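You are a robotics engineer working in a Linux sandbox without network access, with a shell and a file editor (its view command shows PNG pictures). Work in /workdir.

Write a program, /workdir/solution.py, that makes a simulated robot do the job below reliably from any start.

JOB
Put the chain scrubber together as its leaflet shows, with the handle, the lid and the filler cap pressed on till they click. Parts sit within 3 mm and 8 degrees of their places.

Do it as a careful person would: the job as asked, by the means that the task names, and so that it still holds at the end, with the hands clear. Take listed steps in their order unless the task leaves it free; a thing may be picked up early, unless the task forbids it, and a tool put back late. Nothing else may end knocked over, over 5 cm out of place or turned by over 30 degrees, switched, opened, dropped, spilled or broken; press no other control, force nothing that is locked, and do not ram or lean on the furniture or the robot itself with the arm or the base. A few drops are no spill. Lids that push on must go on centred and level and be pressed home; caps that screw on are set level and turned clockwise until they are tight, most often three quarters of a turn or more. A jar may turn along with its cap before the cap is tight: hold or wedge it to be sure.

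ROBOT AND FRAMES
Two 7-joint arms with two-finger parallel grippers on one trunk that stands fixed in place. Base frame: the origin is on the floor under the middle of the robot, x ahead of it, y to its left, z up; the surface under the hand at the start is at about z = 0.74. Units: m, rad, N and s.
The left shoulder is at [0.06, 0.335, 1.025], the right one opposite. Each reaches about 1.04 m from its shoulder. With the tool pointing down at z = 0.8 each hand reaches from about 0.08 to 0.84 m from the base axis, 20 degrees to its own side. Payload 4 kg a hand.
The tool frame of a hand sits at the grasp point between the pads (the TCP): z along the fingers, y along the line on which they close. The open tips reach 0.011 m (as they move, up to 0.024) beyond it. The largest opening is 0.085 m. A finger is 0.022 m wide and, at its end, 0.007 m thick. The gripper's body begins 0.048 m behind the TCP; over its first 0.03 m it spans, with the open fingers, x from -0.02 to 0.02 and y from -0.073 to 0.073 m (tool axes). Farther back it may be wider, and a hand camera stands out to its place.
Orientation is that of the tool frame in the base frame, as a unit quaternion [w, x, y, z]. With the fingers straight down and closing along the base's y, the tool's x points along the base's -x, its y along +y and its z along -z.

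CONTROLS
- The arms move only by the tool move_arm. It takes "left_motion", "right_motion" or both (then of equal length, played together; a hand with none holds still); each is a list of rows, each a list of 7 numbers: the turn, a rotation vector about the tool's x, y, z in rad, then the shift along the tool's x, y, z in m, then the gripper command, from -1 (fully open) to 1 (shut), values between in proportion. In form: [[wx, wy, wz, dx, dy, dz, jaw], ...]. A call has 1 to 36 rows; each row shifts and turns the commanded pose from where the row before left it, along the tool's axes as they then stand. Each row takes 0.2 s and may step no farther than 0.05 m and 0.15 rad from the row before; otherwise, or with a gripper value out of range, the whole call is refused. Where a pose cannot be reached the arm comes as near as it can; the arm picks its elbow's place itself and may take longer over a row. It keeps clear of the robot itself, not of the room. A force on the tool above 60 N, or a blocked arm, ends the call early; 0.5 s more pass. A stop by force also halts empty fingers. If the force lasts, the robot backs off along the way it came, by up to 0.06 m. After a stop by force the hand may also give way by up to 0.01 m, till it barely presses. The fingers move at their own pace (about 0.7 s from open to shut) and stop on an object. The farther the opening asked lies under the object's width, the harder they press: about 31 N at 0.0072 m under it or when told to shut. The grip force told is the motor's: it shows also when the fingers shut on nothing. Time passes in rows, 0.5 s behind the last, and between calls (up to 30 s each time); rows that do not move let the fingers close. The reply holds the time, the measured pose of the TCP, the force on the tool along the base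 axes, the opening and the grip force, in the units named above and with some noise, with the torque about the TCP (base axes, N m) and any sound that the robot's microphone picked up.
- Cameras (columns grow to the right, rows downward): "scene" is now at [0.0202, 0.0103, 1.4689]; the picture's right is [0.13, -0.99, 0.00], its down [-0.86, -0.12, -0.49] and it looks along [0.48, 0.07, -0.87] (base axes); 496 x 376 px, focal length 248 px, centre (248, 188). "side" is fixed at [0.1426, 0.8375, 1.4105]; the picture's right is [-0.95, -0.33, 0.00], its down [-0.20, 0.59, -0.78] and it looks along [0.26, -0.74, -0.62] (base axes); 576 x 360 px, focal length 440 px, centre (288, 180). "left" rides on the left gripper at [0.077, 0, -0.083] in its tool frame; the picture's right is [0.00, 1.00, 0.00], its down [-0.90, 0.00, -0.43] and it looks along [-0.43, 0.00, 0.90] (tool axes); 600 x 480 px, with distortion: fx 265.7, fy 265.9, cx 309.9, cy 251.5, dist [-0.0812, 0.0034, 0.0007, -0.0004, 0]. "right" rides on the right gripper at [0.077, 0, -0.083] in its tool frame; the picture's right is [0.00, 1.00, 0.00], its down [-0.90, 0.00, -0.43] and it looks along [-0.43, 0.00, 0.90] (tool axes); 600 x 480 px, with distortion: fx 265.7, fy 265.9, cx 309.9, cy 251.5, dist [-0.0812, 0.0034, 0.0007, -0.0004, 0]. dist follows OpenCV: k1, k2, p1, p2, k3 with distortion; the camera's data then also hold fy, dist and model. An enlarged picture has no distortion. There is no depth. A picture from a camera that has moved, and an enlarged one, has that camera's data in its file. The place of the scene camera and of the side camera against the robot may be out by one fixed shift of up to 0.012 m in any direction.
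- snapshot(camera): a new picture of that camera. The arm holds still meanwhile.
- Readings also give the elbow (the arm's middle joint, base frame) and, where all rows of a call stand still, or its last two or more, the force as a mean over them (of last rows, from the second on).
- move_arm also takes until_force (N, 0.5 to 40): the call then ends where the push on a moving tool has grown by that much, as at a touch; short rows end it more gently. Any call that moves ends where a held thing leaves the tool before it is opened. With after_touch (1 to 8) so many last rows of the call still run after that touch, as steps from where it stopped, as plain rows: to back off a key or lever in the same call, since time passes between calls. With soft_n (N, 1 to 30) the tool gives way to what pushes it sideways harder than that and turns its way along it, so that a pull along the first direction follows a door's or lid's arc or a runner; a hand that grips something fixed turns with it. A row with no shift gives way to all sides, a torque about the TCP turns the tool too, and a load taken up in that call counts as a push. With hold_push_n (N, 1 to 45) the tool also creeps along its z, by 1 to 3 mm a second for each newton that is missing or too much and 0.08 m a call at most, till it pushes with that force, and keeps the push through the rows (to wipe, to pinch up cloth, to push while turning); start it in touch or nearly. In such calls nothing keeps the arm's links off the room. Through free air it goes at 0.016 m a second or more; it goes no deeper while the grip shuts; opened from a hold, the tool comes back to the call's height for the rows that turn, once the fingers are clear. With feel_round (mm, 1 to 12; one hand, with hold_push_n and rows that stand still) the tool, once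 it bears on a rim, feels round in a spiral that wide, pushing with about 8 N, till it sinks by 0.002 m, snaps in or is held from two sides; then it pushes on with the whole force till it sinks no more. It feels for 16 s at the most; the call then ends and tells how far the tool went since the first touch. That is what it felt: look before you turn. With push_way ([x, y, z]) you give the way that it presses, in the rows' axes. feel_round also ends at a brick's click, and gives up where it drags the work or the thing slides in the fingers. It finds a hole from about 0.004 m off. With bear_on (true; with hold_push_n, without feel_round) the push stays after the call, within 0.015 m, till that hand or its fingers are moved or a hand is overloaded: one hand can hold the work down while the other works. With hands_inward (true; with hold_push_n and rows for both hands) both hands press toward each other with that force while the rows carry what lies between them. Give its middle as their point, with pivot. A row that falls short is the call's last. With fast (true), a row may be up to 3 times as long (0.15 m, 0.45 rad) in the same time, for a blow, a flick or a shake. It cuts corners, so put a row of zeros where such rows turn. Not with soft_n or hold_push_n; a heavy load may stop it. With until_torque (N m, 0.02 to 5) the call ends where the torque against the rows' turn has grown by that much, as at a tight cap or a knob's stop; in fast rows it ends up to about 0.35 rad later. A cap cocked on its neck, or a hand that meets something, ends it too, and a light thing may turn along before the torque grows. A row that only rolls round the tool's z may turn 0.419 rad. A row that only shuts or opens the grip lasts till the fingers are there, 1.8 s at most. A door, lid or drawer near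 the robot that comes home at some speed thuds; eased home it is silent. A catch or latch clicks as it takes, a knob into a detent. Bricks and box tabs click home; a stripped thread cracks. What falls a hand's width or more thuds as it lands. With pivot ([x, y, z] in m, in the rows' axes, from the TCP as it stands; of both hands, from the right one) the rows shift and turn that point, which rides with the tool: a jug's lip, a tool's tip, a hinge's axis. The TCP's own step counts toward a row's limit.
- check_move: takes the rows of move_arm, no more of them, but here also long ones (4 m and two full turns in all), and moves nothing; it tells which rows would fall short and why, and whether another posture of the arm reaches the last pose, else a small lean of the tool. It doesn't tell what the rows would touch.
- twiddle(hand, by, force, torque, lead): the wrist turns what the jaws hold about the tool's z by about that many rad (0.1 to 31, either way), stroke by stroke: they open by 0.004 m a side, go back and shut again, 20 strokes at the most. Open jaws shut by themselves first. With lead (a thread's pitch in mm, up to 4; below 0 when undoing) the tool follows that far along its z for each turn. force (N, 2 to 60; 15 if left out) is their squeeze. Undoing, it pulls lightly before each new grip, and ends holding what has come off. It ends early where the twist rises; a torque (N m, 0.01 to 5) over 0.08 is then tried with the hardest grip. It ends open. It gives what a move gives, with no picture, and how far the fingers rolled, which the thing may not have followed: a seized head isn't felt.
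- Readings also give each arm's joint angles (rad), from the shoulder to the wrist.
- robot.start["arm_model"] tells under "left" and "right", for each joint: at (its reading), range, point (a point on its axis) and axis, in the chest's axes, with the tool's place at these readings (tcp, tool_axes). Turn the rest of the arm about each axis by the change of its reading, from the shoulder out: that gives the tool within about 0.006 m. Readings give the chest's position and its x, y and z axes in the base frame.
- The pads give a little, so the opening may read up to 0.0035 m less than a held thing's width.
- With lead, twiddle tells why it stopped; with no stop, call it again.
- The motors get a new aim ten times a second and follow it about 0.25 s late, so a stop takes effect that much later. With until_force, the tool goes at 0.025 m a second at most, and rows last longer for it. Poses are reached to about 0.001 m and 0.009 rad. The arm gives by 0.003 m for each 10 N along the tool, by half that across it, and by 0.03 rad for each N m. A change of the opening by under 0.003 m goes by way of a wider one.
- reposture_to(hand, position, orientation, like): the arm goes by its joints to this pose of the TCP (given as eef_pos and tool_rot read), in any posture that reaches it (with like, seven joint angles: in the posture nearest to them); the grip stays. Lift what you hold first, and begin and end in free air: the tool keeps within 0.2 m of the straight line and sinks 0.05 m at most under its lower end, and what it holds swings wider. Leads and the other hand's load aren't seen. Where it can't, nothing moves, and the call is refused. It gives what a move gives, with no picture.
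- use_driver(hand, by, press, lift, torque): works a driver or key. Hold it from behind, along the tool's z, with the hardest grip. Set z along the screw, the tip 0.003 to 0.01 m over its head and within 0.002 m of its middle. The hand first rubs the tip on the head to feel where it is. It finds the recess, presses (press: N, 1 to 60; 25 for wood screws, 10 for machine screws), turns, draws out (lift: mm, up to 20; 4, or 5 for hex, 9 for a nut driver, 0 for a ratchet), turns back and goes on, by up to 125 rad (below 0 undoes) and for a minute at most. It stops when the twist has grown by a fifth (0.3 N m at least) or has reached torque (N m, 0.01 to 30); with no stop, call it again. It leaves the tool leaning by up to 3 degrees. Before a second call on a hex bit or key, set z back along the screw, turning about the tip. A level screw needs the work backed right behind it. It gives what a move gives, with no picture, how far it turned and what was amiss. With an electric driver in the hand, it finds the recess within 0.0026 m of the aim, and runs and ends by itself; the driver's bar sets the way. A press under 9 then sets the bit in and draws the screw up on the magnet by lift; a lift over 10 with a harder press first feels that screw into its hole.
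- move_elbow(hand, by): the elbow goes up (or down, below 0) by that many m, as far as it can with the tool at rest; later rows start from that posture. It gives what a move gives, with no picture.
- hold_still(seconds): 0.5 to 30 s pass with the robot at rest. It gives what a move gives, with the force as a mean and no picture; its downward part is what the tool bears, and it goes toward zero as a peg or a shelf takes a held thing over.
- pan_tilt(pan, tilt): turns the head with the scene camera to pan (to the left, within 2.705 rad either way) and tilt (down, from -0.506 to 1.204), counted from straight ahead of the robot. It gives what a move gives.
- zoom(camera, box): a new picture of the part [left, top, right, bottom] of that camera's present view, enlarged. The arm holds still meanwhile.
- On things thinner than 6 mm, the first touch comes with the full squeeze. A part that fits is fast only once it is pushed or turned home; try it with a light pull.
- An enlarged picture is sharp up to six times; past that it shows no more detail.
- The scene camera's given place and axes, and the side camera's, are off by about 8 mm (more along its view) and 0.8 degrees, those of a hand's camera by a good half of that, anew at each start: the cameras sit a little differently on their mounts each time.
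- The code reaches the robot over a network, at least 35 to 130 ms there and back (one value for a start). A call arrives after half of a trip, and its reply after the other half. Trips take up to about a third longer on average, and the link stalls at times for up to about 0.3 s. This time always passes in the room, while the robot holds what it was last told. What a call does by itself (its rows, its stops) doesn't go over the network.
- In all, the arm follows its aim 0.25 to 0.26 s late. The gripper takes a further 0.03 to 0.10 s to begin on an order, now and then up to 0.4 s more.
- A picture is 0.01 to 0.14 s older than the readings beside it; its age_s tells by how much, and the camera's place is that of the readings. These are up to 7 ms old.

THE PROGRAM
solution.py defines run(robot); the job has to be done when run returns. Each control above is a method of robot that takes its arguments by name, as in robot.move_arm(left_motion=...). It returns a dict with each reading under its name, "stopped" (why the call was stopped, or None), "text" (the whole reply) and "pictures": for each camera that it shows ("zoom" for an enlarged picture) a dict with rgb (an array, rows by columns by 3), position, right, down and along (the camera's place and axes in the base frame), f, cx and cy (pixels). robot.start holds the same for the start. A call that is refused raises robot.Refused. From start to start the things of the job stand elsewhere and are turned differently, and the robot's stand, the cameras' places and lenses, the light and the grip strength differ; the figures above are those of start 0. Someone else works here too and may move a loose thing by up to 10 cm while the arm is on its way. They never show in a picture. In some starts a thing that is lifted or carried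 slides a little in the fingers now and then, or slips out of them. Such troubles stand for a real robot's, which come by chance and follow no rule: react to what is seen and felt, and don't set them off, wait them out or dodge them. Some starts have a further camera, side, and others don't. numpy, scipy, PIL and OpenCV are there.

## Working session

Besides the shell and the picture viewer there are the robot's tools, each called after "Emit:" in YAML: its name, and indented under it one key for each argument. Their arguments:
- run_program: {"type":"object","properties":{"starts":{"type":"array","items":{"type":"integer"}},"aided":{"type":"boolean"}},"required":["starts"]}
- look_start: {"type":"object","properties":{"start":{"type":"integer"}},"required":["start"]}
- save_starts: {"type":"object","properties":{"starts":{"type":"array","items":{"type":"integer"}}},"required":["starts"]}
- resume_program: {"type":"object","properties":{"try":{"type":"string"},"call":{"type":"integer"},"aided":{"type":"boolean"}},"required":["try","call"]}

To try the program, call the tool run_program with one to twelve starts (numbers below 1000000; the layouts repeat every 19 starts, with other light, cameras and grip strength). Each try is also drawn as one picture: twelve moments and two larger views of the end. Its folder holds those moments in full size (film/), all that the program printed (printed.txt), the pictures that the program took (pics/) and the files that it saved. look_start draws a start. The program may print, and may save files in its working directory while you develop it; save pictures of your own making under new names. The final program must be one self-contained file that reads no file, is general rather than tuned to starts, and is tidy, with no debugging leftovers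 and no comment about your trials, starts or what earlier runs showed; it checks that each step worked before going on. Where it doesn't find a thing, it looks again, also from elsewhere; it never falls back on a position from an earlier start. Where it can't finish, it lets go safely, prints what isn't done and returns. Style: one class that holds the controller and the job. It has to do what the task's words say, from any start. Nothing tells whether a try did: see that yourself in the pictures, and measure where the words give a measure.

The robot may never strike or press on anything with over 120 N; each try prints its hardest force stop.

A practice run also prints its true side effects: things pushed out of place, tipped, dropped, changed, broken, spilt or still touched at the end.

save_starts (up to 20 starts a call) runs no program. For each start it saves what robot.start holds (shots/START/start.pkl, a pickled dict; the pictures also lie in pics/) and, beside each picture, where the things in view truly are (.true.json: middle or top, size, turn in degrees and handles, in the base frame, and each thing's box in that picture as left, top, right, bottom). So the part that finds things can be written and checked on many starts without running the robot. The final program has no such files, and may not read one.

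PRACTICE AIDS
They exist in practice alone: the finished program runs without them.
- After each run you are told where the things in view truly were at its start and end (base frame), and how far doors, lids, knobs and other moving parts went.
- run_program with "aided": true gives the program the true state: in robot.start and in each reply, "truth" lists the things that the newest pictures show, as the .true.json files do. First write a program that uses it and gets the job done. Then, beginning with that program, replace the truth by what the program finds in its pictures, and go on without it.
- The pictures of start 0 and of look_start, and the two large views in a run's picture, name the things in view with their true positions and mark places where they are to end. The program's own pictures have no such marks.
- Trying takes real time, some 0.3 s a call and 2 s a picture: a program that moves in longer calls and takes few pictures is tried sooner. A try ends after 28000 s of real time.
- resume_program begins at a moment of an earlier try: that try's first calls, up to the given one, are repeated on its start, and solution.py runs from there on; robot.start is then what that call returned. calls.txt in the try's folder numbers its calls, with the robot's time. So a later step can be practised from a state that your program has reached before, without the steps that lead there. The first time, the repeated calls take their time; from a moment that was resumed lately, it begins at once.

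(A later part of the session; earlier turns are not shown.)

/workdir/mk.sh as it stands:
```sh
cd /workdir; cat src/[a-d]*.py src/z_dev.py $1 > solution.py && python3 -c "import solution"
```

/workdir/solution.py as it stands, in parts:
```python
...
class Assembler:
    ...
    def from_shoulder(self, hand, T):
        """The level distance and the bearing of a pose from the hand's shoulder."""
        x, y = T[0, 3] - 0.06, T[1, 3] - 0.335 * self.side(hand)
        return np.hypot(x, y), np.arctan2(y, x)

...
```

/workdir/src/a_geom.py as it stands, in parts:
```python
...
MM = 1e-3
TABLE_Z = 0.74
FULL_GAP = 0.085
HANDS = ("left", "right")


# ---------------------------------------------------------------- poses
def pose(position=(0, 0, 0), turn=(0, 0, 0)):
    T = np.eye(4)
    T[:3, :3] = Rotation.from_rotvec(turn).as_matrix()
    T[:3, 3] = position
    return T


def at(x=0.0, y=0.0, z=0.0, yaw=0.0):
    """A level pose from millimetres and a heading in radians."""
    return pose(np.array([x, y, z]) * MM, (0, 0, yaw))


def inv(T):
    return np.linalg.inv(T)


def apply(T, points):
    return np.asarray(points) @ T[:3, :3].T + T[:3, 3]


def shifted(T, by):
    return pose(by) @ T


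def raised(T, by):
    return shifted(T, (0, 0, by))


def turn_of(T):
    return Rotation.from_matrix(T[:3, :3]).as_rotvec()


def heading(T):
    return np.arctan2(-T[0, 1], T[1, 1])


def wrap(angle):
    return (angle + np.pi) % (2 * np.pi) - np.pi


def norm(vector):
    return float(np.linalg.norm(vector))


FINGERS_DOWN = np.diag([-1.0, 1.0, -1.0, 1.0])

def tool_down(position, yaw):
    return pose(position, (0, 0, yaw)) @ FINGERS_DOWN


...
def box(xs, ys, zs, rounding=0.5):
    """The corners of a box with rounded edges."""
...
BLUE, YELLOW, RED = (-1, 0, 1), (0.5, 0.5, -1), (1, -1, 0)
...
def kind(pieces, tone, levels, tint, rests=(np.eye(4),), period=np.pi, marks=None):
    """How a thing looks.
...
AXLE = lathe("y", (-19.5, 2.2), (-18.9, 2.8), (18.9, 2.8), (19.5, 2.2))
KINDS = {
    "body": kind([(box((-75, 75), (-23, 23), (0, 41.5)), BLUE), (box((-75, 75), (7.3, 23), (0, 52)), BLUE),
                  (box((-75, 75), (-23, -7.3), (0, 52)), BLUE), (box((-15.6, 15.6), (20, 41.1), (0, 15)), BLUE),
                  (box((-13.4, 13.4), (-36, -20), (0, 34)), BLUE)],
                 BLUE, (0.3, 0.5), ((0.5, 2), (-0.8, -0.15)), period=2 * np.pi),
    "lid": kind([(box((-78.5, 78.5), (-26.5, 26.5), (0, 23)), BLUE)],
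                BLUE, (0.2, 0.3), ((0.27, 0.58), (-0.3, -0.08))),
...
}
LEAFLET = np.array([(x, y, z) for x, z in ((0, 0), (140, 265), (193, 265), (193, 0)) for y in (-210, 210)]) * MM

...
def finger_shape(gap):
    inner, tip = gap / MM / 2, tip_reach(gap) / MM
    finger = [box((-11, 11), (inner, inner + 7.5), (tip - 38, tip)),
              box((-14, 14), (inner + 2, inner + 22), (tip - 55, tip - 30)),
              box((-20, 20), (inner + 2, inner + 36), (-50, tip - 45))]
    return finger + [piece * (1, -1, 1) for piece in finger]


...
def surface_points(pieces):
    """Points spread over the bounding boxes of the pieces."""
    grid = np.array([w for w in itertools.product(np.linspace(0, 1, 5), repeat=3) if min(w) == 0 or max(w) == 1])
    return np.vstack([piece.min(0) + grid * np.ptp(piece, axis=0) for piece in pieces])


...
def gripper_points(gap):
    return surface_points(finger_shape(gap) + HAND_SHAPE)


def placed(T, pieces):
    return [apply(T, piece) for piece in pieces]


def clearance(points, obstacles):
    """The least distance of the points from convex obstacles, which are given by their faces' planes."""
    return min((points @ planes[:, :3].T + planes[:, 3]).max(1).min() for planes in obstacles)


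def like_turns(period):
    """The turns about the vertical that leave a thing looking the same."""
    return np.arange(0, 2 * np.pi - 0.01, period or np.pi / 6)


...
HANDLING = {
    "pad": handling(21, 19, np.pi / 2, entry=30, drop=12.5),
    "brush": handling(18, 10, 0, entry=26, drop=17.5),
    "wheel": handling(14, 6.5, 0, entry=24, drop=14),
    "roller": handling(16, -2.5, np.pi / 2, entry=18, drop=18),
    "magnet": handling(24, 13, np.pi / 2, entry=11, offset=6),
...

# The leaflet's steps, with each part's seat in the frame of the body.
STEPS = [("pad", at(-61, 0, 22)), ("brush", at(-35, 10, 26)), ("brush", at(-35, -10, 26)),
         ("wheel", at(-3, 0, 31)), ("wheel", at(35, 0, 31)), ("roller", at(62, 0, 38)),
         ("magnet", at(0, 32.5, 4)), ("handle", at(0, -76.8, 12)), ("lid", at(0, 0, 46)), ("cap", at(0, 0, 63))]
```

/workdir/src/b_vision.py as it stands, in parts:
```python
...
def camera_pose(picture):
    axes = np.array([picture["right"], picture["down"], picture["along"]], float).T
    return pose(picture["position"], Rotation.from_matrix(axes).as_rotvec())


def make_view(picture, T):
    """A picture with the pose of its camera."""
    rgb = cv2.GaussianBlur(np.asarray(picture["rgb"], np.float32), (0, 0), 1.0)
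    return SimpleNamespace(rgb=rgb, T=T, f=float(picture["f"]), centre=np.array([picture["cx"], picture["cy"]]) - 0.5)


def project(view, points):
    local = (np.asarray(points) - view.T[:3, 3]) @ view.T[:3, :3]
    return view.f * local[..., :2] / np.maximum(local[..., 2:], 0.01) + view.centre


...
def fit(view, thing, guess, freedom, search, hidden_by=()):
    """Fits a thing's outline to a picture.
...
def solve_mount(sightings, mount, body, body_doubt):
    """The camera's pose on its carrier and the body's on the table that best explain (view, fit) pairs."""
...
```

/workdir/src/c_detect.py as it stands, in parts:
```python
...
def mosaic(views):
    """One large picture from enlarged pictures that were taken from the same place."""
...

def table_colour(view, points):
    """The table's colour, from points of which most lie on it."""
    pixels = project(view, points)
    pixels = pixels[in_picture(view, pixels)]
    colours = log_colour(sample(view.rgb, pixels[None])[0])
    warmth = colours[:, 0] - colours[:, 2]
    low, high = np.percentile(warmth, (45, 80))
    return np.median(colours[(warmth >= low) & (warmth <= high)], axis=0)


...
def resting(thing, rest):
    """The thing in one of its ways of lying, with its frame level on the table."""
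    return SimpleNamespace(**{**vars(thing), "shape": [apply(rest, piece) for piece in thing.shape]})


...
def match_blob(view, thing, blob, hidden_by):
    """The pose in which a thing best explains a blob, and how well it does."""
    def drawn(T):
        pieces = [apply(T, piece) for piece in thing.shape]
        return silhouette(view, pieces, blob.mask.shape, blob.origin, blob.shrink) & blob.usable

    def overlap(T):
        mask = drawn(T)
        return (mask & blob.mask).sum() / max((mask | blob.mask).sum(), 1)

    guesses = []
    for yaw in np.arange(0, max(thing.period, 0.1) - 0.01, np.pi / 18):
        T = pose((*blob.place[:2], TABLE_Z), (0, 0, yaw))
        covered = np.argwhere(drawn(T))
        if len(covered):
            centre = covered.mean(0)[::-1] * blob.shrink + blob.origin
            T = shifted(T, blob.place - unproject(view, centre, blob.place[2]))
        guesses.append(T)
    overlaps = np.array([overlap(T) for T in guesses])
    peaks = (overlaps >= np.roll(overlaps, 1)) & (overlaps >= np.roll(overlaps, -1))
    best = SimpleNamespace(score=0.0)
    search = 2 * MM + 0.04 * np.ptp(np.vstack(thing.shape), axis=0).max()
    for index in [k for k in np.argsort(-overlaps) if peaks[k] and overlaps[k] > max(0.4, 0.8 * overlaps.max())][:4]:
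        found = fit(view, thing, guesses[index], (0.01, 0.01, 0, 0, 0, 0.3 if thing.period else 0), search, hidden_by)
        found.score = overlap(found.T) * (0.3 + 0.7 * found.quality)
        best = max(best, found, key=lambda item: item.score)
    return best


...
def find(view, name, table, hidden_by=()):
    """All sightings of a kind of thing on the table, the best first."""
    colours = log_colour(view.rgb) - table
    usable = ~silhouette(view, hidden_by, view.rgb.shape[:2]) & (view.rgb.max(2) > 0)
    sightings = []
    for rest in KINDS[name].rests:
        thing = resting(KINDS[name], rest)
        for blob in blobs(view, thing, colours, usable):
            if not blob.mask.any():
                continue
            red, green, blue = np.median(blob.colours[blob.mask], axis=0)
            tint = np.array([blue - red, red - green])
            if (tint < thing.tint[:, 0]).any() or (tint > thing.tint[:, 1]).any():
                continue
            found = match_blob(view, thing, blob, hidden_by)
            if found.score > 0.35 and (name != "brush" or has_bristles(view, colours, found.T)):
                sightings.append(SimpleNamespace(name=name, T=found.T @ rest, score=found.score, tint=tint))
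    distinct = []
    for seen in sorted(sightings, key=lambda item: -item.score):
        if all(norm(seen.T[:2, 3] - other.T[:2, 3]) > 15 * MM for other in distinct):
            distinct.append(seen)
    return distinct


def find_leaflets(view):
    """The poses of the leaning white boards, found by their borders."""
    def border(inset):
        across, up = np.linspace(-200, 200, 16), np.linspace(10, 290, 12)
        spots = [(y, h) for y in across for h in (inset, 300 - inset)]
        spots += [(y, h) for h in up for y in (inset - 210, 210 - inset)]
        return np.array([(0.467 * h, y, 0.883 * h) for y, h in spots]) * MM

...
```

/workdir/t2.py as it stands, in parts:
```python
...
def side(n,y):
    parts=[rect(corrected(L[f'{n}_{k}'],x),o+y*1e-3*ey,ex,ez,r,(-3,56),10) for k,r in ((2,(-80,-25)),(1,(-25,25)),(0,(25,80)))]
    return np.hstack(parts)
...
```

```bash
cd /workdir
python3 - <<'E'
s=open('src/a_geom.py').read()
s=s.replace("(140, 265), (193, 265)","(150, 265), (193, 265)")
s=s.replace('''KINDS = {
    "body": kind([(box((-75, 75), (-23, 23), (0, 41.5)), BLUE), (box((-75, 75), (7.3, 23), (0, 52)), BLUE),
                  (box((-75, 75), (-23, -7.3), (0, 52)), BLUE), (box((-15.6, 15.6), (20, 41.1), (0, 15)), BLUE),
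                  (box((-13.4, 13.4), (-36, -20), (0, 34)), BLUE)],
                 BLUE, (0.3, 0.5), ((0.5, 2), (-0.8, -0.15)), period=2 * np.pi),
''','''BODY = [(box((-75, 75), (-23, 23), (0, 41.5)), BLUE), (box((-75, 75), (7.3, 23), (0, 52)), BLUE),
        (box((-75, 75), (-23, -7.3), (0, 52)), BLUE), (box((-15.6, 15.6), (20, 41.1), (0, 15)), BLUE),
        (box((-13.4, 13.4), (-36, -20), (0, 34)), BLUE)]
KINDS = {
    "body": kind(BODY, BLUE, (0.3, 0.5), ((0.5, 2), (-0.9, -0.15)), period=2 * np.pi),
    "closed body": kind(BODY + [(box((-78.5, 78.5), (-26.5, 26.5), (46, 69)), BLUE)],
                        BLUE, (0.2, 0.3), ((0.3, 1.2), (-0.6, -0.1)), period=2 * np.pi),
''')
s=s.replace('''# The leaflet's steps''','''# What hides a part inside the body from above: all that lies round the opening.
ROUND_OPENING = [box((-300, 300), ys, (50, 52)) for ys in ((-300, -20.5), (20.5, 300))]
ROUND_OPENING += [box(xs, (-300, 300), (50, 52)) for xs in ((-300, -72.5), (72.5, 300))]

# The leaflet's steps''')
open('src/a_geom.py','w').write(s)
s=open('src/c_detect.py').read()
s=s.replace("(0.467 * h, y, 0.883 * h)","(0.5 * h, y, 0.866 * h)").replace("(inset, 300 - inset)","(inset, 304 - inset)")
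s=s.replace("search = 2 * MM + 0.04 *","search = 1 * MM + 0.08 *")
open('src/c_detect.py','w').write(s)
E
cat > src/d_job.py <<'E'


# ---------------------------------------------------------------- the controller and the job

class Assembler:
    """Moves the arms, keeps track of the things on the table and works through the leaflet.

    A step that goes wrong raises RuntimeError; the table is then surveyed anew and the step tried again.
    """

    TRAVEL_Z = TABLE_Z + 0.15
    FINGER_ROOM = 0.016

    def __init__(self, robot):
        self.robot = robot
        self.readings = dict(robot.start)
        self.lens = dict(robot.start["pictures"])
        self.aim = {hand: self.tool(hand) for hand in HANDS}
        self.opening = dict.fromkeys(HANDS, FULL_GAP)
        self.given_mount = {hand: inv(self.tool(hand)) @ camera_pose(self.lens[hand]) for hand in HANDS}
        self.mount = {**self.given_mount, "scene": np.eye(4)}
        self.parked = set()
        self.things, self.boards, self.mistaken = [], [], []
        self.body = self.held = None
        self.clicks = 0

    # ------------------------------------------------------------ moving

    def call(self, control, **arguments):
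        reply = getattr(self.robot, control)(**arguments)
        self.readings.update(reply)
        self.clicks += any(sound in str(reply.get("heard")) for sound in ("snap", "click"))
        return reply

    def tool(self, hand):
        w, x, y, z = self.readings[f"{hand}_tool_rot"]
        return pose(self.readings[f"{hand}_eef_pos"], Rotation.from_quat((x, y, z, w)).as_rotvec())

    def gap(self, hand):
        return self.readings[f"{hand}_finger_gap"]

    def follow(self, hand, poses, **options):
        """Plays poses as rows and returns why the hand was stopped, if it was."""
        jaw = float(np.clip(1 - 2 * self.opening[hand] / FULL_GAP, -1, 1))
        self.parked.discard(hand)
        for first in range(0, len(poses), 36):
            start, part = self.aim[hand], poses[first:first + 36]
            steps = [inv(before) @ after for before, after in zip([start, *part], part)]
            rows = [[*turn_of(step).tolist(), *step[:3, 3].tolist(), jaw] for step in steps]
            stopped = self.call("move_arm", **{f"{hand}_motion": rows}, **options)["stopped"]
            self.aim[hand] = self.tool(hand) if stopped else part[-1]
            if stopped:
                return stopped
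        return None

    def move(self, hand, *poses):
        """Moves through free air along the poses, and comes to rest."""
        stopped = self.follow(hand, [*poses, poses[-1], poses[-1]])
        miss = inv(poses[-1]) @ self.tool(hand)
        if stopped or norm(miss[:3, 3]) > 0.012 or norm(turn_of(miss)) > 0.06:
            raise RuntimeError(f"the {hand} hand did not arrive ({stopped or 'out of reach'})")
        self.aim[hand] = self.aim[hand] @ pose(turn=0.05 * turn_of(miss))

    def go(self, hand, target, stride=0.03):
        self.move(hand, *line(self.aim[hand], target, stride=stride))

    def creep(self, hand, target, force=4.0, stride=0.002):
        """Moves slowly in a straight line, and returns whether a touch ended the move."""
        way = target[:3, 3] - self.aim[hand][:3, 3]
        way /= norm(way) + 1e-9
        stopped = self.follow(hand, line(self.aim[hand], target, stride=stride), until_force=force)
        miss = self.tool(hand)[:3, 3] - target[:3, 3]
        # The arm scatters about its aim, so one reading corrects the aim that is kept here only in part.
        self.aim[hand] = shifted(target, way * (way @ miss) if stopped else miss * (0.2, 0.2, 0.4))
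        return bool(stopped)

    def grip(self, hand, opening):
        self.opening[hand] = opening
        self.follow(hand, [self.aim[hand]])

    def obstacles(self, but=()):
        """The face planes of the leaflets, of the wall behind them and of boxes round the things on the table."""
        corners = [apply(board, LEAFLET) for board in self.boards]
        for thing in self.things:
            if not any(thing is other for other in (*but, self.held)):
                points = np.vstack(KINDS[thing.name].solid)
                corners.append(apply(thing.T, list(itertools.product(*zip(points.min(0), points.max(0))))))
        wall = max((board[0, 3] for board in self.boards), default=1) + LEAFLET[:, 0].max()
        return [ConvexHull(points).equations for points in corners] + [np.array([[-1, 0, 0, wall]])]

    def travel(self, hand, target):
        """Goes up, across and down to a pose, at the lowest height that is clear of everything."""
        here = self.aim[hand]
        # Turn the way round that keeps the last joint within its range.
        spin = (from_shoulder(hand, target)[1] - from_shoulder(hand, here)[1]
                - SIDE[hand] * (wrist_angle(hand, target) - self.readings[f"{hand}_joint angles"][6]))
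        spin += wrap(heading(target) - heading(here) - spin)
        points, obstacles = gripper_points(round(max(self.gap(hand), self.opening[hand]), 3)), self.obstacles()
        if self.held:
            points = np.vstack([points, apply(self.held.in_hand, surface_points(KINDS[self.held.name].solid))])
        routes = []
        for rise, back in itertools.product((0, 0.07, 0.14, 0.21), (0, 0.06)):
            height = max(self.TRAVEL_Z + rise, min(here[2, 3], target[2, 3]))
            start, end = (raised(T, max(height - T[2, 3], 0)) for T in (here, target))
            first, last = (shifted(T, (-back, 0, 0)) for T in (start, end))
            across = line(first, last, spin)
            room = min((clearance(apply(T, points), obstacles) for T in across), default=1)
            routes.append((room, line(here, start) + line(start, first) + across + line(last, end) + line(end, target)))
            if room > 0.025:
                break
        self.move(hand, *max(routes, key=lambda route: route[0])[1], target)

    def park(self, hand):
        if hand not in self.parked:
            self.travel(hand, tool_down((0.22, 0.58 * SIDE[hand], TABLE_Z + 0.29), 0))
            self.parked.add(hand)

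    def make_room_for(self, hand):
        self.park("left" if hand == "right" else "right")

    def hover(self, hand, target):
        """Travels to a pose to look from, or as near it as the leaflets allow."""
        obstacles = self.obstacles(but=self.things)
        while clearance(apply(target, gripper_points(round(self.opening[hand], 3))), obstacles) < 0.025:
            target = shifted(target, (-0.01, 0, 0.005))
        self.travel(hand, target)

    # ------------------------------------------------------------ seeing

    def zoom(self, camera, T, points, margin):
        """An enlarged picture of the points from a camera that stands at the pose T."""
        lens = self.lens[camera]
        local = apply(inv(T), points)
        flat, border = np.clip(local[:, :2] / local[:, 2:], -1.3, 1.3), margin / local[:, 2].mean()
        flat *= 1 + lens.get("dist", [0])[0] * (flat ** 2).sum(1, keepdims=True)
        size = np.array(lens["rgb"].shape[1::-1])
        half = size * np.clip(((np.ptp(flat, axis=0) / 2 + border) * lens["f"] / size).max(), 1 / 12, 0.45)
        middle = np.clip((flat.min(0) + flat.max(0)) / 2 * lens["f"] + (lens["cx"], lens["cy"]), half, size - half)
        frame = np.r_[middle - half, middle + half].round().astype(int).tolist()
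        return self.call("zoom", camera=camera, box=frame)["pictures"]["zoom"]

    def look(self, hand, thing, margin):
        """A view of a thing and its surroundings from a hand's camera."""
        points = apply(thing.T, np.vstack(KINDS[thing.name].solid))
        picture = self.zoom(hand, self.tool(hand) @ self.mount[hand], points, margin)
        # The picture tells the hand's turn more finely than the readings do.
        tool = camera_pose(picture) @ inv(self.given_mount[hand])
        tool[:3, 3] = self.tool(hand)[:3, 3]
        view = make_view(picture, tool @ self.mount[hand])
        view.carrier, view.covers = tool, placed(tool, finger_shape(self.gap(hand)))
        if self.held and self.held is not thing:
            view.covers += placed(tool @ self.held.in_hand, KINDS[self.held.name].solid)
        return view

    def overview(self):
        """Parks the hands, finds the leaflets and returns a detailed view of the table from the head."""
        for hand in HANDS:
            self.park(hand)
        picture = self.call("snapshot", camera="scene")["pictures"]["scene"]
        T = camera_pose(picture) @ self.mount["scene"]
        spots = itertools.product((0.31, 0.54), (-0.3, 0.05, 0.4), [TABLE_Z])
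        view = mosaic([make_view(self.zoom("scene", T, [spot], 0.2), T) for spot in spots])
        view.carrier, view.wide = camera_pose(picture), make_view(picture, T)
        view.table = table_colour(view, (0.4, 0.1), (0.1, 0.35))
        self.find_boards(view)
        return view

    def find_boards(self, view):
        self.boards = find_leaflets(view.wide)
        view.covers = [apply(board, LEAFLET) for board in self.boards]

    def sightings(self, view, name):
        """Where a kind of thing seems to lie loose on the table, the likeliest place first."""
        def plausible(seen):
            if any(name == other.name and distance(seen.T, other.T) < 0.015 for other in self.mistaken):
                return False
            in_body = name in HANDLING and (abs((inv(self.body.T) @ seen.T)[:2, 3]) < (0.078, 0.026)).all()
            return seen.T[0, 3] > 0.19 and not in_body

        return [seen for seen in find(view, name, view.table, view.covers) if plausible(seen)]

    def take_stock(self, view):
        """Renews the list of loose things from a view of the whole table."""
        self.things = [thing for thing in self.things if thing is self.body or thing.seat is not None]
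        wanted = [name for name, _ in STEPS[len(self.things) - 1:]] + ["stand", "tray"]
        for name in dict.fromkeys(wanted):
            self.things += self.sightings(view, name)[:wanted.count(name)]

    def set_pose(self, thing, T):
        thing.T = T
        for other in self.things:
            if other.seat is not None:
                other.T = self.body.T @ other.seat

    def survey(self):
        view = self.overview()
        for seen in self.sightings(view, self.body.name)[:1]:
            if distance(seen.T, self.body.T) > 0.008:
                self.set_pose(self.body, nearest_alike(seen.T, self.body.T, np.pi))
        self.take_stock(view)

    def sight(self, hand, thing):
        """Looks for a thing around its last known place; returns the view and how far the thing has moved."""
        view = self.look(hand, thing, 0.1)
        view.covers += [apply(board, LEAFLET * (0.3, 1, 0.3)) for board in self.boards]
        view.table = table_colour(view, thing.T[:2, 3], (0.12, 0.12))
        seen = [seen for seen in self.sightings(view, thing.name) if distance(seen.T, thing.T) < 0.13]
        self.note("sight", view, thing, seen)
        if not seen:
            self.mistaken.append(SimpleNamespace(name=thing.name, T=thing.T))
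            raise RuntimeError(f"the {thing.name} is not where it was")
        best = max(seen, key=lambda item: item.score - 4 * distance(item.T, thing.T))
        moved = distance(best.T, thing.T)
        self.set_pose(thing, nearest_alike(best.T, thing.T, min(KINDS[thing.name].period, np.pi)))
        return moved

    def measure(self, hand, thing):
        """Measures a thing that is about where it is thought to be, and returns whether it was there."""
        view, model = self.look(hand, thing, 0.009), KINDS[thing.name]
        found = fit(view, model, thing.T, (0.003, 0.003, 0, 0, 0, 0.1 if model.period else 0), 0.003, view.covers)
        self.note("measure", view, thing, [found])
        if found.quality > 0.45:
            self.set_pose(thing, found.T)
        return found.quality > 0.45

    def measure_held(self, hand):
        """Measures where the held part sits in the fingers; it may have slid, above all downward."""
        thing = self.held
        thing.T = self.tool(hand) @ thing.in_hand
        view = self.look(hand, thing, 0.01)
        model = resting(KINDS[thing.name], thing.in_hand)
        fits = [fit(view, model, raised(view.carrier, -slide), (0.0003, 0.001, 0.002, 0, 0, 0), 0.0015, view.covers)
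                for slide in (0, 0.003, 0.006, 0.009)]
        found = max(fits, key=lambda item: item.quality - 10 * distance(item.T, view.carrier))
        found.T = found.T @ thing.in_hand
        self.note("held", view, thing, [found])
        if found.quality > 0.3:
            thing.in_hand = inv(view.carrier) @ found.T

    def calibrate(self, hand):
        """Finds how the camera really sits on a hand, by looking at the body from several sides."""
        model, sightings, agreement = KINDS["body"], [], 0
        way = np.sign(SIDE[hand] * self.readings[f"{hand}_joint angles"][6])
        self.make_room_for(hand)
        for turn, height, aside in ((-2, 0.19, 0), (-1, 0.115, 0), (0, 0.17, 0.05), (1, 0.115, 0), (2, 0.14, -0.05)):
            yaw = from_shoulder(hand, self.body.T)[1] + np.pi + way * turn
            self.hover(hand, tool_down((*self.body.T[:2, 3], TABLE_Z + height), yaw) @ pose((0, aside, 0)))
            if not sightings:
                self.sight(hand, self.body)
            view = self.look(hand, self.body, 0.012)
            found, flipped = (fit(view, model, self.body.T @ at(yaw=flip), (0.005, 0.005, 0.005, 0.01, 0.01, 0.02),
                                  0.006 if len(sightings) > 1 else 0.014, view.covers) for flip in (0, np.pi))
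            self.note("calib", view, self.body, [found, flipped])
            if found.quality < 0.55:
                raise RuntimeError("the body was lost from sight")
            agreement += found.quality - flipped.quality
            sightings.append((view, found))
            self.mount[hand], self.body.T = solve_mount(sightings, self.given_mount[hand], self.body.T, 0.1)
        if agreement < 0:
            self.body.T = self.body.T @ at(yaw=np.pi)

    def prepare(self):
        """Finds the body, calibrates all cameras on it and takes stock of the parts."""
        self.call("pan_tilt", pan=0.25, tilt=1.05)
        view = self.overview()
        self.things = self.sightings(view, "body")[:1]
        if not self.things:
            raise RuntimeError("the body is not to be seen")
        self.body = self.things[0]
        for hand in HANDS:
            self.calibrate(hand)
        view = self.overview()
        for seen in self.sightings(view, "body")[:1]:
            found = fit(view, KINDS["body"], nearest_alike(seen.T, self.body.T, np.pi), [0.02] * 5 + [0.05], 0.005)
            self.mount["scene"] = solve_mount([(view, found)], np.eye(4), self.body.T, 0)[0]
            view.T = view.wide.T = view.carrier @ self.mount["scene"]
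        self.find_boards(view)
        self.take_stock(view)

    # ------------------------------------------------------------ the job

    def plan(self, thing, seat):
        """Chooses the hand and its pose on the part, and of the part's like poses the one that suits them."""
        model, how = KINDS[thing.name], HANDLING[thing.name]
        points = gripper_points(round(how.width + self.FINGER_ROOM, 3))
        around_part, around_seat = self.obstacles(but=[thing]), self.obstacles(but=self.things)
        options = []
        for hand, roll in itertools.product(HANDS, like_turns(min(model.period, np.pi))):
            grasp = how.tool @ at(yaw=roll)
            put = self.body.T @ seat @ grasp
            cost = awkwardness(hand, put, points, around_seat) + 0.7 * (hand in self.parked)
            for turn in like_turns(model.period):
                T = thing.T @ at(yaw=turn)
                spin = abs(wrist_angle(hand, put) - wrist_angle(hand, T @ grasp))
                options.append((cost + awkwardness(hand, T @ grasp, points, around_part) + 0.3 * spin, hand, T, grasp))
        cost, hand, thing.T, grasp = min(options, key=lambda option: option[0])
        print("plan", thing.name, round(cost, 2), hand)
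        return hand, grasp

    def tell_ends(self, hand, thing):
        """Looks at the handle from the side, where its thin tongue can be told from its thick leg."""
        poses = [self.aim[hand] @ pose((0, aside, 0)) for aside in (-0.13, 0.13)]
        self.hover(hand, min(poses, key=lambda T: awkwardness(hand, T, gripper_points(FULL_GAP), self.obstacles())))
        view, model = self.look(hand, thing, 0.01), KINDS[thing.name]
        fits = [fit(view, model, thing.T @ at(yaw=flip), (0.002, 0.002, 0, 0, 0, 0.03), 0.002, view.covers)
                for flip in (0, np.pi)]
        self.note("ends", view, thing, fits)
        thing.T = max(fits, key=lambda found: found.quality).T

    def approach(self, thing, seat):
        """Brings a hand over a part, following the part if it has been moved."""
        ends_known = thing.name != "handle"
        for _ in range(4):
            hand, grasp = self.plan(thing, seat)
            self.make_room_for(hand)
            self.opening[hand] = FULL_GAP
            self.hover(hand, raised(thing.T @ grasp, 0.09))
            if self.sight(hand, thing) > 0.015:
                ends_known = thing.name != "handle"
            elif ends_known:
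                return hand, grasp
            else:
                self.tell_ends(hand, thing)
                ends_known = True
        raise RuntimeError(f"the {thing.name} does not stay put")

    def pick(self, hand, thing, grasp):
        how = HANDLING[thing.name]
        self.opening[hand] = how.width + self.FINGER_ROOM
        self.travel(hand, raised(thing.T @ grasp, 0.03))
        if not self.measure(hand, thing):
            raise RuntimeError(f"the {thing.name} is not under the hand")
        self.go(hand, raised(thing.T @ grasp, 0.022))
        if self.creep(hand, raised(thing.T @ grasp, 0.004), 5, 0.004) or self.creep(hand, thing.T @ grasp, 5):
            raise RuntimeError(f"the fingers met something on their way to the {thing.name}")
        self.grip(hand, how.width + 0.003)
        self.grip(hand, how.width - 0.008)
        self.trace(hand, "gripped", thing.T @ grasp)
        if abs(self.gap(hand) - how.width) > 0.003:
            raise RuntimeError(f"the {thing.name} is not in the fingers")
        miss = inv(self.tool(hand)) @ thing.T @ grasp
        self.held, thing.in_hand = thing, shifted(inv(grasp), miss[:3, 3] * (1, 0, 1))
        thing.origin = thing.T
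        self.go(hand, raised(self.aim[hand], 0.06), stride=0.015)
        self.measure_held(hand)

    def measure_body(self, hand, vantage):
        """Measures the body from a tool pose that is given in the body's frame, following it if it was moved."""
        for _ in range(3):
            self.hover(hand, self.body.T @ vantage)
            if self.measure(hand, self.body):
                return
            self.hover(hand, raised(self.aim[hand], 0.1))
            self.sight(hand, self.body)
        raise RuntimeError("the body could not be measured")

    def height_over(self, hand, seat):
        return (self.tool(hand) @ self.held.in_hand)[2, 3] - (self.body.T @ seat)[2, 3]

    def lead_in(self, hand, thing, seat):
        """Lowers the held part into its guides, measuring anew and shifting a little whenever it catches."""
        how = HANDLING[thing.name]
        over_seat = raised(seat @ inv(thing.in_hand), max(0.09 - seat[2, 3], 0.035))
        # The lid would hide the body, so that is measured from the side.
        vantages = [raised(over_seat, 0.025) @ pose((0, aside, 0)) for aside in (-0.09, 0.09)]
        vantage = over_seat if thing.name != "lid" else min(vantages, key=lambda T: (self.body.T @ T)[0, 3])
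        for nudge in ((0, 0), (0, 0), (0.8, 0), (-0.8, 0), (0, 0.8), (0, -0.8)):
            self.measure_body(hand, vantage)
            self.measure_held(hand)
            target = self.body.T @ at(*nudge) @ seat @ inv(thing.in_hand)
            self.go(hand, raised(target, how.entry + 0.02))
            heights = (how.entry + 0.01, how.entry + 0.003, how.drop or -0.003)
            any(self.creep(hand, raised(target, height)) for height in heights)
            self.trace(hand, "lowered", target)
            if self.height_over(hand, seat) < how.drop + (0.004 if how.click else 0.002):
                return
            self.go(hand, raised(target, how.entry + 0.02), stride=0.008)
        raise RuntimeError(f"the {thing.name} does not go in")

    def place(self, hand, thing, seat):
        clicks = self.clicks
        self.lead_in(hand, thing, seat)
        if HANDLING[thing.name].click:
            for force in (20, 38):
                self.creep(hand, raised(self.aim[hand], -0.025), force)
                self.trace(hand, f"pushed {self.clicks - clicks}", self.body.T @ seat @ inv(thing.in_hand))
                if self.clicks > clicks:
                    break
        self.grip(hand, self.gap(hand) + 0.006)
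        self.held = None
        self.go(hand, raised(self.aim[hand], 0.025), stride=0.01)
        if thing.name == "lid":
            self.body.name = "closed body"
        self.opening[hand] = FULL_GAP
        self.measure_body(hand, inv(self.body.T) @ raised(self.aim[hand], self.TRAVEL_Z - self.aim[hand][2, 3]))
        thing.T = self.body.T @ seat
        view = self.look(hand, thing, 0.012)
        if HANDLING[thing.name].drop:
            view.covers += placed(self.body.T, ROUND_OPENING)
        found = fit(view, KINDS[thing.name], thing.T, (0.0005, 0.001, 0.004, 0, 0, 0.05), 0.003, view.covers)
        self.note("seated", view, thing, [found])
        thing.seat = seat

    def install(self, name, seat):
        loose = [thing for thing in self.things if thing.name == name and thing.seat is None]
        if not loose:
            raise RuntimeError(f"the {name} is not to be seen")
        hand, grasp = self.approach(loose[0], seat)
        self.pick(hand, loose[0], grasp)
        self.place(hand, loose[0], seat)

    def let_go(self):
        for hand in HANDS:
            if hand not in self.parked:
                self.grip(hand, min(self.gap(hand) + 0.008, FULL_GAP))
                self.held = None
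                self.park(hand)

    def run(self):
        for hand in HANDS:
            x, _, z = self.aim[hand][:3, 3]
            self.go(hand, shifted(self.aim[hand], (min(0.4 - x, -0.01), 0, max(TABLE_Z + 0.29 - z, 0))))
        for _ in range(3):
            try:
                self.prepare()
                break
            except RuntimeError as trouble:
                print("TROUBLE", trouble)
        for name, seat in STEPS:
            for _ in range(3):
                try:
                    self.install(name, seat)
                    break
                except RuntimeError as trouble:
                    print("TROUBLE", trouble)
                    self.let_go()
                    self.survey()
            else:
                break
        self.let_go()


def run(robot):
    Assembler(robot).run()
E
python3 - <<'E'
s=open('/workdir/src/a_geom.py').read()
s=s.replace('HANDS = ("left", "right")\n','HANDS = ("left", "right")\nSIDE = {"left": 1, "right": -1}\n')
s=s.replace('''FINGERS_DOWN = np''','''def distance(T, other):
    return norm(T[:3, 3] - other[:3, 3])


def line(start, end, spin=0.0, stride=0.04):
    """Poses, one for each row, along the straight line between two poses; spin is the turn about the vertical."""
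    rest, shift = turn_of(inv(at(yaw=spin) @ start) @ end), end[:3, 3] - start[:3, 3]
    count = int(np.ceil(max(norm(shift) / stride, (abs(spin) + norm(rest)) / 0.14) - 1e-6))
    poses = [at(yaw=spin * k / count) @ start @ pose(turn=rest * k / count) for k in range(1, count + 1)]
    for k, T in enumerate(poses, 1):
        T[:3, 3] = start[:3, 3] + shift * k / count
    return poses


def like_turns(period):
    """The turns about its own z that leave a thing looking the same; a round thing has the period 0."""
    return np.arange(0, 2 * np.pi - 0.01, period or np.pi / 6)


def nearest_alike(T, other, period):
    """Of the poses that look like T, the one that is turned most like the other."""
    turn = heading(inv(T) @ other)
    return T @ at(yaw=period * round(turn / period) if period else turn)


FINGERS_DOWN = np''')
s=s.replace('''def like_turns(period):
    """The turns about the vertical that leave a thing looking the same."""
    return np.arange(0, 2 * np.pi - 0.01, period or np.pi / 6)
''','''def from_shoulder(hand, T):
    """The level distance and the bearing of a pose from the hand's shoulder."""
    x, y = T[0, 3] - 0.06, T[1, 3] - 0.335 * SIDE[hand]
    return np.hypot(x, y), np.arctan2(y, x)


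def wrist_angle(hand, T):
    """About where the arm's last joint stands at a tool pose."""
    return wrap(np.pi + SIDE[hand] * (from_shoulder(hand, T)[1] - heading(T)))


def awkwardness(hand, T, points, obstacles):
    """A cost of a tool pose that grows near obstacles and towards the ends of the arm's ranges."""
    reach = from_shoulder(hand, T)[0]
    cramped = max(0.02 - clearance(apply(T, points), obstacles), 0) / 0.005
    twisted = max(abs(wrist_angle(hand, T)) - 2.2, 0) / 0.25
    stretched = max(reach - 0.55, 0.25 - reach, 0) / 0.06
    return cramped ** 2 + twisted ** 2 + stretched ** 2
''')
open('/workdir/src/a_geom.py','w').write(s)
s=open('/workdir/src/c_detect.py').read()
s=s.replace('''def table_colour(view, points):
    """The table's colour, from points of which most lie on it."""
    pixels = project(view, points)
''','''def table_colour(view, middle, reach):
    """The table's colour, from an area of which most is bare table."""
    spots = middle + np.array(list(itertools.product(np.linspace(-1, 1, 40), repeat=2))) * reach
    pixels = project(view, np.c_[spots, np.full(len(spots), TABLE_Z)])
''').replace("score=found.score, tint=tint))","score=found.score, tint=tint, seat=None))")
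open('/workdir/src/c_detect.py','w').write(s)
E
cat > src/z_dev.py <<'E'


import pickle, traceback, builtins
from PIL import Image
np.set_printoptions(suppress=True, linewidth=200)
NAMES = {'scrubber body': 'body', 'scrubber lid': 'lid', 'scrap tray': 'tray', 'brush stand': 'stand', 'wiper pad': 'pad', 'brush wheel': 'wheel', 'guide roller': 'roller', 'scrubber handle': 'handle', 'swarf magnet': 'magnet', 'filler cap': 'cap', 'side brush': 'brush'}
def middle_of(n):
    P = np.vstack(KINDS[n].solid); mid = (P.min(0) + P.max(0)) / 2
    if n == 'stand': mid[2] = 0.0145
    return mid
LINES = []
def print(*a):
    LINES.append(f"{Dev.count} " + ' '.join(map(str, a))); open('trace.txt', 'a').write(LINES[-1] + '\n')

class Dev(Assembler):
    count = 0; log = []; truth = []; known = {}
    def call(self, control, **a):
        r = super().call(control, **a); Dev.count += 1
        if r.get('truth') and r.get('pictures'): self.truth = r['truth']
        if r.get('pictures'): self.lastpic = list(r['pictures'].values())[0]
        if r.get('heard'): print('HEARD', r['heard'])
        if r['stopped'] and 'as much as was asked' not in r['stopped']: print('STOP', r['stopped'])
        for h in HANDS:
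            if norm(r.get(h + '_ft_force', 0)) > 12: print('FORCE', h, r[h + '_ft_force'])
        return r
    def versus(self, name, T):
        name = name.split()[-1]; ts = [t for t in self.truth if NAMES.get(t['name']) == name]; c = apply(T, middle_of(name))
        if not ts: return ''
        t = min(ts, key=lambda t: norm(c - t['centre'])); per = np.degrees(KINDS[name].period)
        return f"| {((c - t['centre']) / MM).round(1)} {(np.degrees(heading(T)) - t['yaw'] + per / 2) % per - per / 2 if per else 0:.1f} tilt {t['tilt']}"
    def note(self, what, view, thing, fits):
        o = [f"q{getattr(f, 'quality', getattr(f, 'score', 0)):.2f} d{((f.T[:3, 3] - thing.T[:3, 3]) / MM).round(1)}" + (f" {f.tint.round(2)}" if hasattr(f, 'tint') else '') for f in fits[:3]]
        print(what, thing.name, *o, self.versus(thing.name, fits[0].T if fits else thing.T))
        name = f"{self.count:03d}_{what}_{thing.name.split()[0]}"
        Image.fromarray(self.lastpic['rgb']).save(name + '.png')
        self.log.append(dict(name=name, kind=thing.name, view={k: v for k, v in vars(view).items() if k != 'rgb'}, T=fits[0].T if fits else thing.T, guess=thing.T, hidden=view.covers, truth=self.truth, body=self.body.T, in_hand=getattr(thing, 'in_hand', None)))
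    def take_stock(self, view):
        super().take_stock(view); name = f"{self.count:03d}_stock"
        if self.truth: self.call('snapshot', camera='scene')
        print('stock', *[f"{t.name} {t.score:.2f} {self.versus(t.name, t.T)};" for t in self.things if t.seat is None])
        Image.fromarray(view.rgb.astype(np.uint8)).save(name + '.png')
        self.log.append(dict(name=name, kind='stock', view={k: v for k, v in vars(view).items() if k not in ('rgb', 'wide')}, truth=self.truth, body=self.body.T))
    def trace(self, hand, what, ref):
        d = self.tool(hand)[:3, 3] - ref[:3, 3]
        print(f"  {what[:50]} d {(d / MM).round(1)} F {self.readings[hand + '_ft_force']} gap {self.gap(hand)} q7 {self.readings[hand + '_joint angles'][6]} ({wrist_angle(hand, self.tool(hand)):.2f}) t {self.readings['time_s']}")

def run(robot):
    d = Dev(robot)
    try: d.run()
    except Exception: builtins.print(traceback.format_exc()[-900:])
    pickle.dump(d.log, open('log.pkl', 'wb'))
    builtins.print('\n'.join([l[:130] for l in LINES if any(w in l for w in ('TROUBLE', 'STOP', 'ot done'))][:8]))
E
sh mk.sh
```

```text
(no output)
```

Emit:
run_program:
  starts: [1,2,3]
  aided: true

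```text
start 1: the program ran to its end; ended at 421 s after 289 calls; force stops 0; side effects: none; picture: runs/015_start1/film.png
truly, at the start (base frame, m): scrubber body middle [0.402, -0.041, 0.766], turned 7.0 degrees; brush wheel middle [0.493, 0.279, 0.765], turned -89.0 degrees; brush wheel middle [0.495, 0.211, 0.765], turned -89.0 degrees; guide roller middle [0.496, 0.153, 0.765], turned -89.0 degrees; side brush middle [0.35, 0.298, 0.75], turned 120.0 degrees; side brush middle [0.369, 0.155, 0.75], turned -141.0 degrees; wiper pad middle [0.438, 0.404, 0.754], turned -147.0 degrees; swarf magnet middle [0.408, 0.132, 0.751], turned -92.0 degrees; scrubber handle middle [0.423, -0.224, 0.76], turned -108.0 degrees; scrubber lid middle [0.59, -0.211, 0.751], turned 160.0 degrees; filler cap middle [0.436, 0.255, 0.748], turned 99.0 degrees; brush stand middle [0.494, 0.219, 0.754], turned -89.0 degrees; scrap tray middle [0.433, 0.515, 0.754], turned -90.0 degrees; leaflet middle [0.642, 0.088, 0.873], turned -88.0 degrees; new gear middle [0.483, 0.605, 0.746], turned -90.0 degrees; leaflet middle [0.644, 0.72, 0.873], turned -90.0 degrees
truly, at the end (base frame, m): scrubber body middle [0.402, -0.041, 0.766], turned 7.0 degrees; brush wheel middle [0.399, -0.044, 0.771], turned -173.0 degrees; brush wheel middle [0.436, -0.039, 0.771], turned -174.0 degrees; guide roller middle [0.463, -0.036, 0.778], turned -173.0 degrees; side brush middle [0.368, -0.057, 0.776], turned 70.0 degrees; side brush middle [0.366, -0.037, 0.776], turned -172.0 degrees; wiper pad middle [0.342, -0.049, 0.776], turned -173.0 degrees; swarf magnet middle [0.399, -0.011, 0.755], turned -173.0 degrees; scrubber handle middle [0.411, -0.119, 0.773], turned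 7.0 degrees; scrubber lid middle [0.402, -0.043, 0.798], turned -173.0 degrees; filler cap middle [0.402, -0.043, 0.812], turned 76.0 degrees; scrap tray middle [0.433, 0.515, 0.754], turned -90.0 degrees; new gear middle [0.483, 0.605, 0.746], turned -90.0 degrees

start 2: the program ran to its end; ended at 317 s after 235 calls; force stops 0; side effects: none; picture: runs/015_start2/film.png
truly, at the start (base frame, m): scrubber body middle [0.415, 0.078, 0.766], turned -70.0 degrees; brush wheel middle [0.456, 0.351, 0.765], turned -93.0 degrees; brush wheel middle [0.453, 0.283, 0.765], turned -93.0 degrees; guide roller middle [0.45, 0.225, 0.765], turned -93.0 degrees; side brush middle [0.341, 0.296, 0.75], turned -125.0 degrees; side brush middle [0.362, -0.061, 0.75], turned 166.0 degrees; wiper pad middle [0.369, 0.228, 0.754], turned -115.0 degrees; swarf magnet middle [0.53, 0.299, 0.751], turned 96.0 degrees; scrubber handle middle [0.531, -0.277, 0.76], turned -150.0 degrees; scrubber lid middle [0.43, -0.14, 0.751], turned -83.0 degrees; filler cap middle [0.32, -0.164, 0.748], turned -38.0 degrees; leaflet middle [0.596, 0.036, 0.873], turned -89.0 degrees; brush stand middle [0.453, 0.292, 0.754], turned -93.0 degrees; scrap tray middle [0.383, 0.515, 0.754], turned -90.0 degrees; new gear middle [0.433, 0.605, 0.746], turned -90.0 degrees; leaflet middle [0.593, 0.72, 0.873], turned -90.0 degrees
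truly, at the end (base frame, m): scrubber body middle [0.414, 0.077, 0.766], turned -70.0 degrees; brush wheel middle [0.423, 0.044, 0.771], turned -69.0 degrees; brush wheel middle [0.41, 0.079, 0.771], turned -71.0 degrees; guide roller middle [0.433, 0.018, 0.778], turned -69.0 degrees; side brush middle [0.408, 0.112, 0.776], turned -148.0 degrees; side brush middle [0.39, 0.106, 0.776], turned -171.0 degrees; wiper pad middle [0.391, 0.132, 0.776], turned -70.0 degrees; swarf magnet middle [0.53, 0.299, 0.751], turned 96.0 degrees; scrubber handle middle [0.531, -0.277, 0.76], turned -150.0 degrees; scrubber lid middle [0.43, -0.14, 0.751], turned -83.0 degrees; filler cap middle [0.32, -0.164, 0.748], turned -38.0 degrees; scrap tray middle [0.383, 0.515, 0.754], turned -90.0 degrees; new gear middle [0.433, 0.605, 0.746], turned -90.0 degrees; leaflet middle [0.593, 0.72, 0.873], turned -90.0 degrees
74 TROUBLE the brush is not under the hand
209 TROUBLE the magnet is not where it was
219 TROUBLE the magnet is not to be seen
227 TROUBLE the magnet is not to be seen

start 3: the program ran to its end; ended at 145 s after 77 calls; force stops 0; side effects: none; picture: runs/015_start3/film.png
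truly, at the start (base frame, m): scrubber body middle [0.285, -0.088, 0.766], turned -34.0 degrees; brush wheel middle [0.37, 0.205, 0.765], turned -80.0 degrees; brush wheel middle [0.382, 0.138, 0.765], turned -80.0 degrees; guide roller middle [0.392, 0.081, 0.765], turned -80.0 degrees; side brush middle [0.23, 0.103, 0.75], turned -7.0 degrees; side brush middle [0.406, -0.042, 0.75], turned 111.0 degrees; wiper pad middle [0.316, 0.029, 0.754], turned 70.0 degrees; swarf magnet middle [0.45, 0.274, 0.751], turned -54.0 degrees; scrubber handle middle [0.3, -0.387, 0.76], turned -137.0 degrees; scrubber lid middle [0.39, -0.284, 0.751], turned 93.0 degrees; filler cap middle [0.402, -0.096, 0.748], turned 148.0 degrees; leaflet middle [0.542, -0.054, 0.873], turned -91.0 degrees; brush stand middle [0.38, 0.147, 0.754], turned -80.0 degrees; scrap tray middle [0.333, 0.415, 0.754], turned -90.0 degrees
truly, at the end (base frame, m): scrubber body middle [0.285, -0.088, 0.766], turned -34.0 degrees; brush wheel middle [0.37, 0.205, 0.765], turned -80.0 degrees; brush wheel middle [0.382, 0.138, 0.765], turned -80.0 degrees; guide roller middle [0.392, 0.081, 0.765], turned -80.0 degrees; side brush middle [0.23, 0.103, 0.75], turned -7.0 degrees; side brush middle [0.406, -0.042, 0.75], turned 111.0 degrees; wiper pad middle [0.234, -0.055, 0.776], turned 147.0 degrees; swarf magnet middle [0.45, 0.274, 0.751], turned -54.0 degrees; scrubber handle middle [0.3, -0.387, 0.76], turned -137.0 degrees; scrubber lid middle [0.39, -0.284, 0.751], turned 93.0 degrees; filler cap middle [0.402, -0.096, 0.748], turned 148.0 degrees; new gear middle [0.383, 0.505, 0.746], turned -90.0 degrees; scrap tray middle [0.333, 0.415, 0.754], turned -90.0 degrees; leaflet middle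 [0.543, 0.62, 0.873], turned -90.0 degrees
ndling of the above exception, another exception occurred:

Traceback (most recent call last):
  File "solution.py", line 1068, in run
    try: d.run()
         ~~~~~^^
  File "solution.py", line 1011, in run
    self.let_go()
    ~~~~~~~~~~~^^
  File "solution.py", line 992, in let_go
    self.park(hand)
    ~~~~~~~~~^^^^^^
  File "solution.py", line 690, in park
    self.travel(hand, tool_down((0.22, 0.58 * SIDE[hand], TABLE_Z + 0.29), 0))
    ~~~~~~~~~~~^^^^^^^^^^^^^^^^^^^^^^^^^^^^^^^^^^^^^^^^^^^^^^^^^^^^^^^^^^^^^^^
  File "solution.py", line 686, in travel
    self.move(hand, *max(routes, key=lambda route: route[0])[1], target)
    ~~~~~~~~~^^^^^^^^^^^^^^^^^^^^^^^^^^^^^^^^^^^^^^^^^^^^^^^^^^^^^^^^^^^
  File "solution.py", line 636, in move
    raise RuntimeError(f"the {hand} hand did not arrive ({stopped or 'out of reach'})")
RuntimeError: the right hand did not arrive (out of reach)

74 TROUBLE the right hand did not arrive (out of reach)
```

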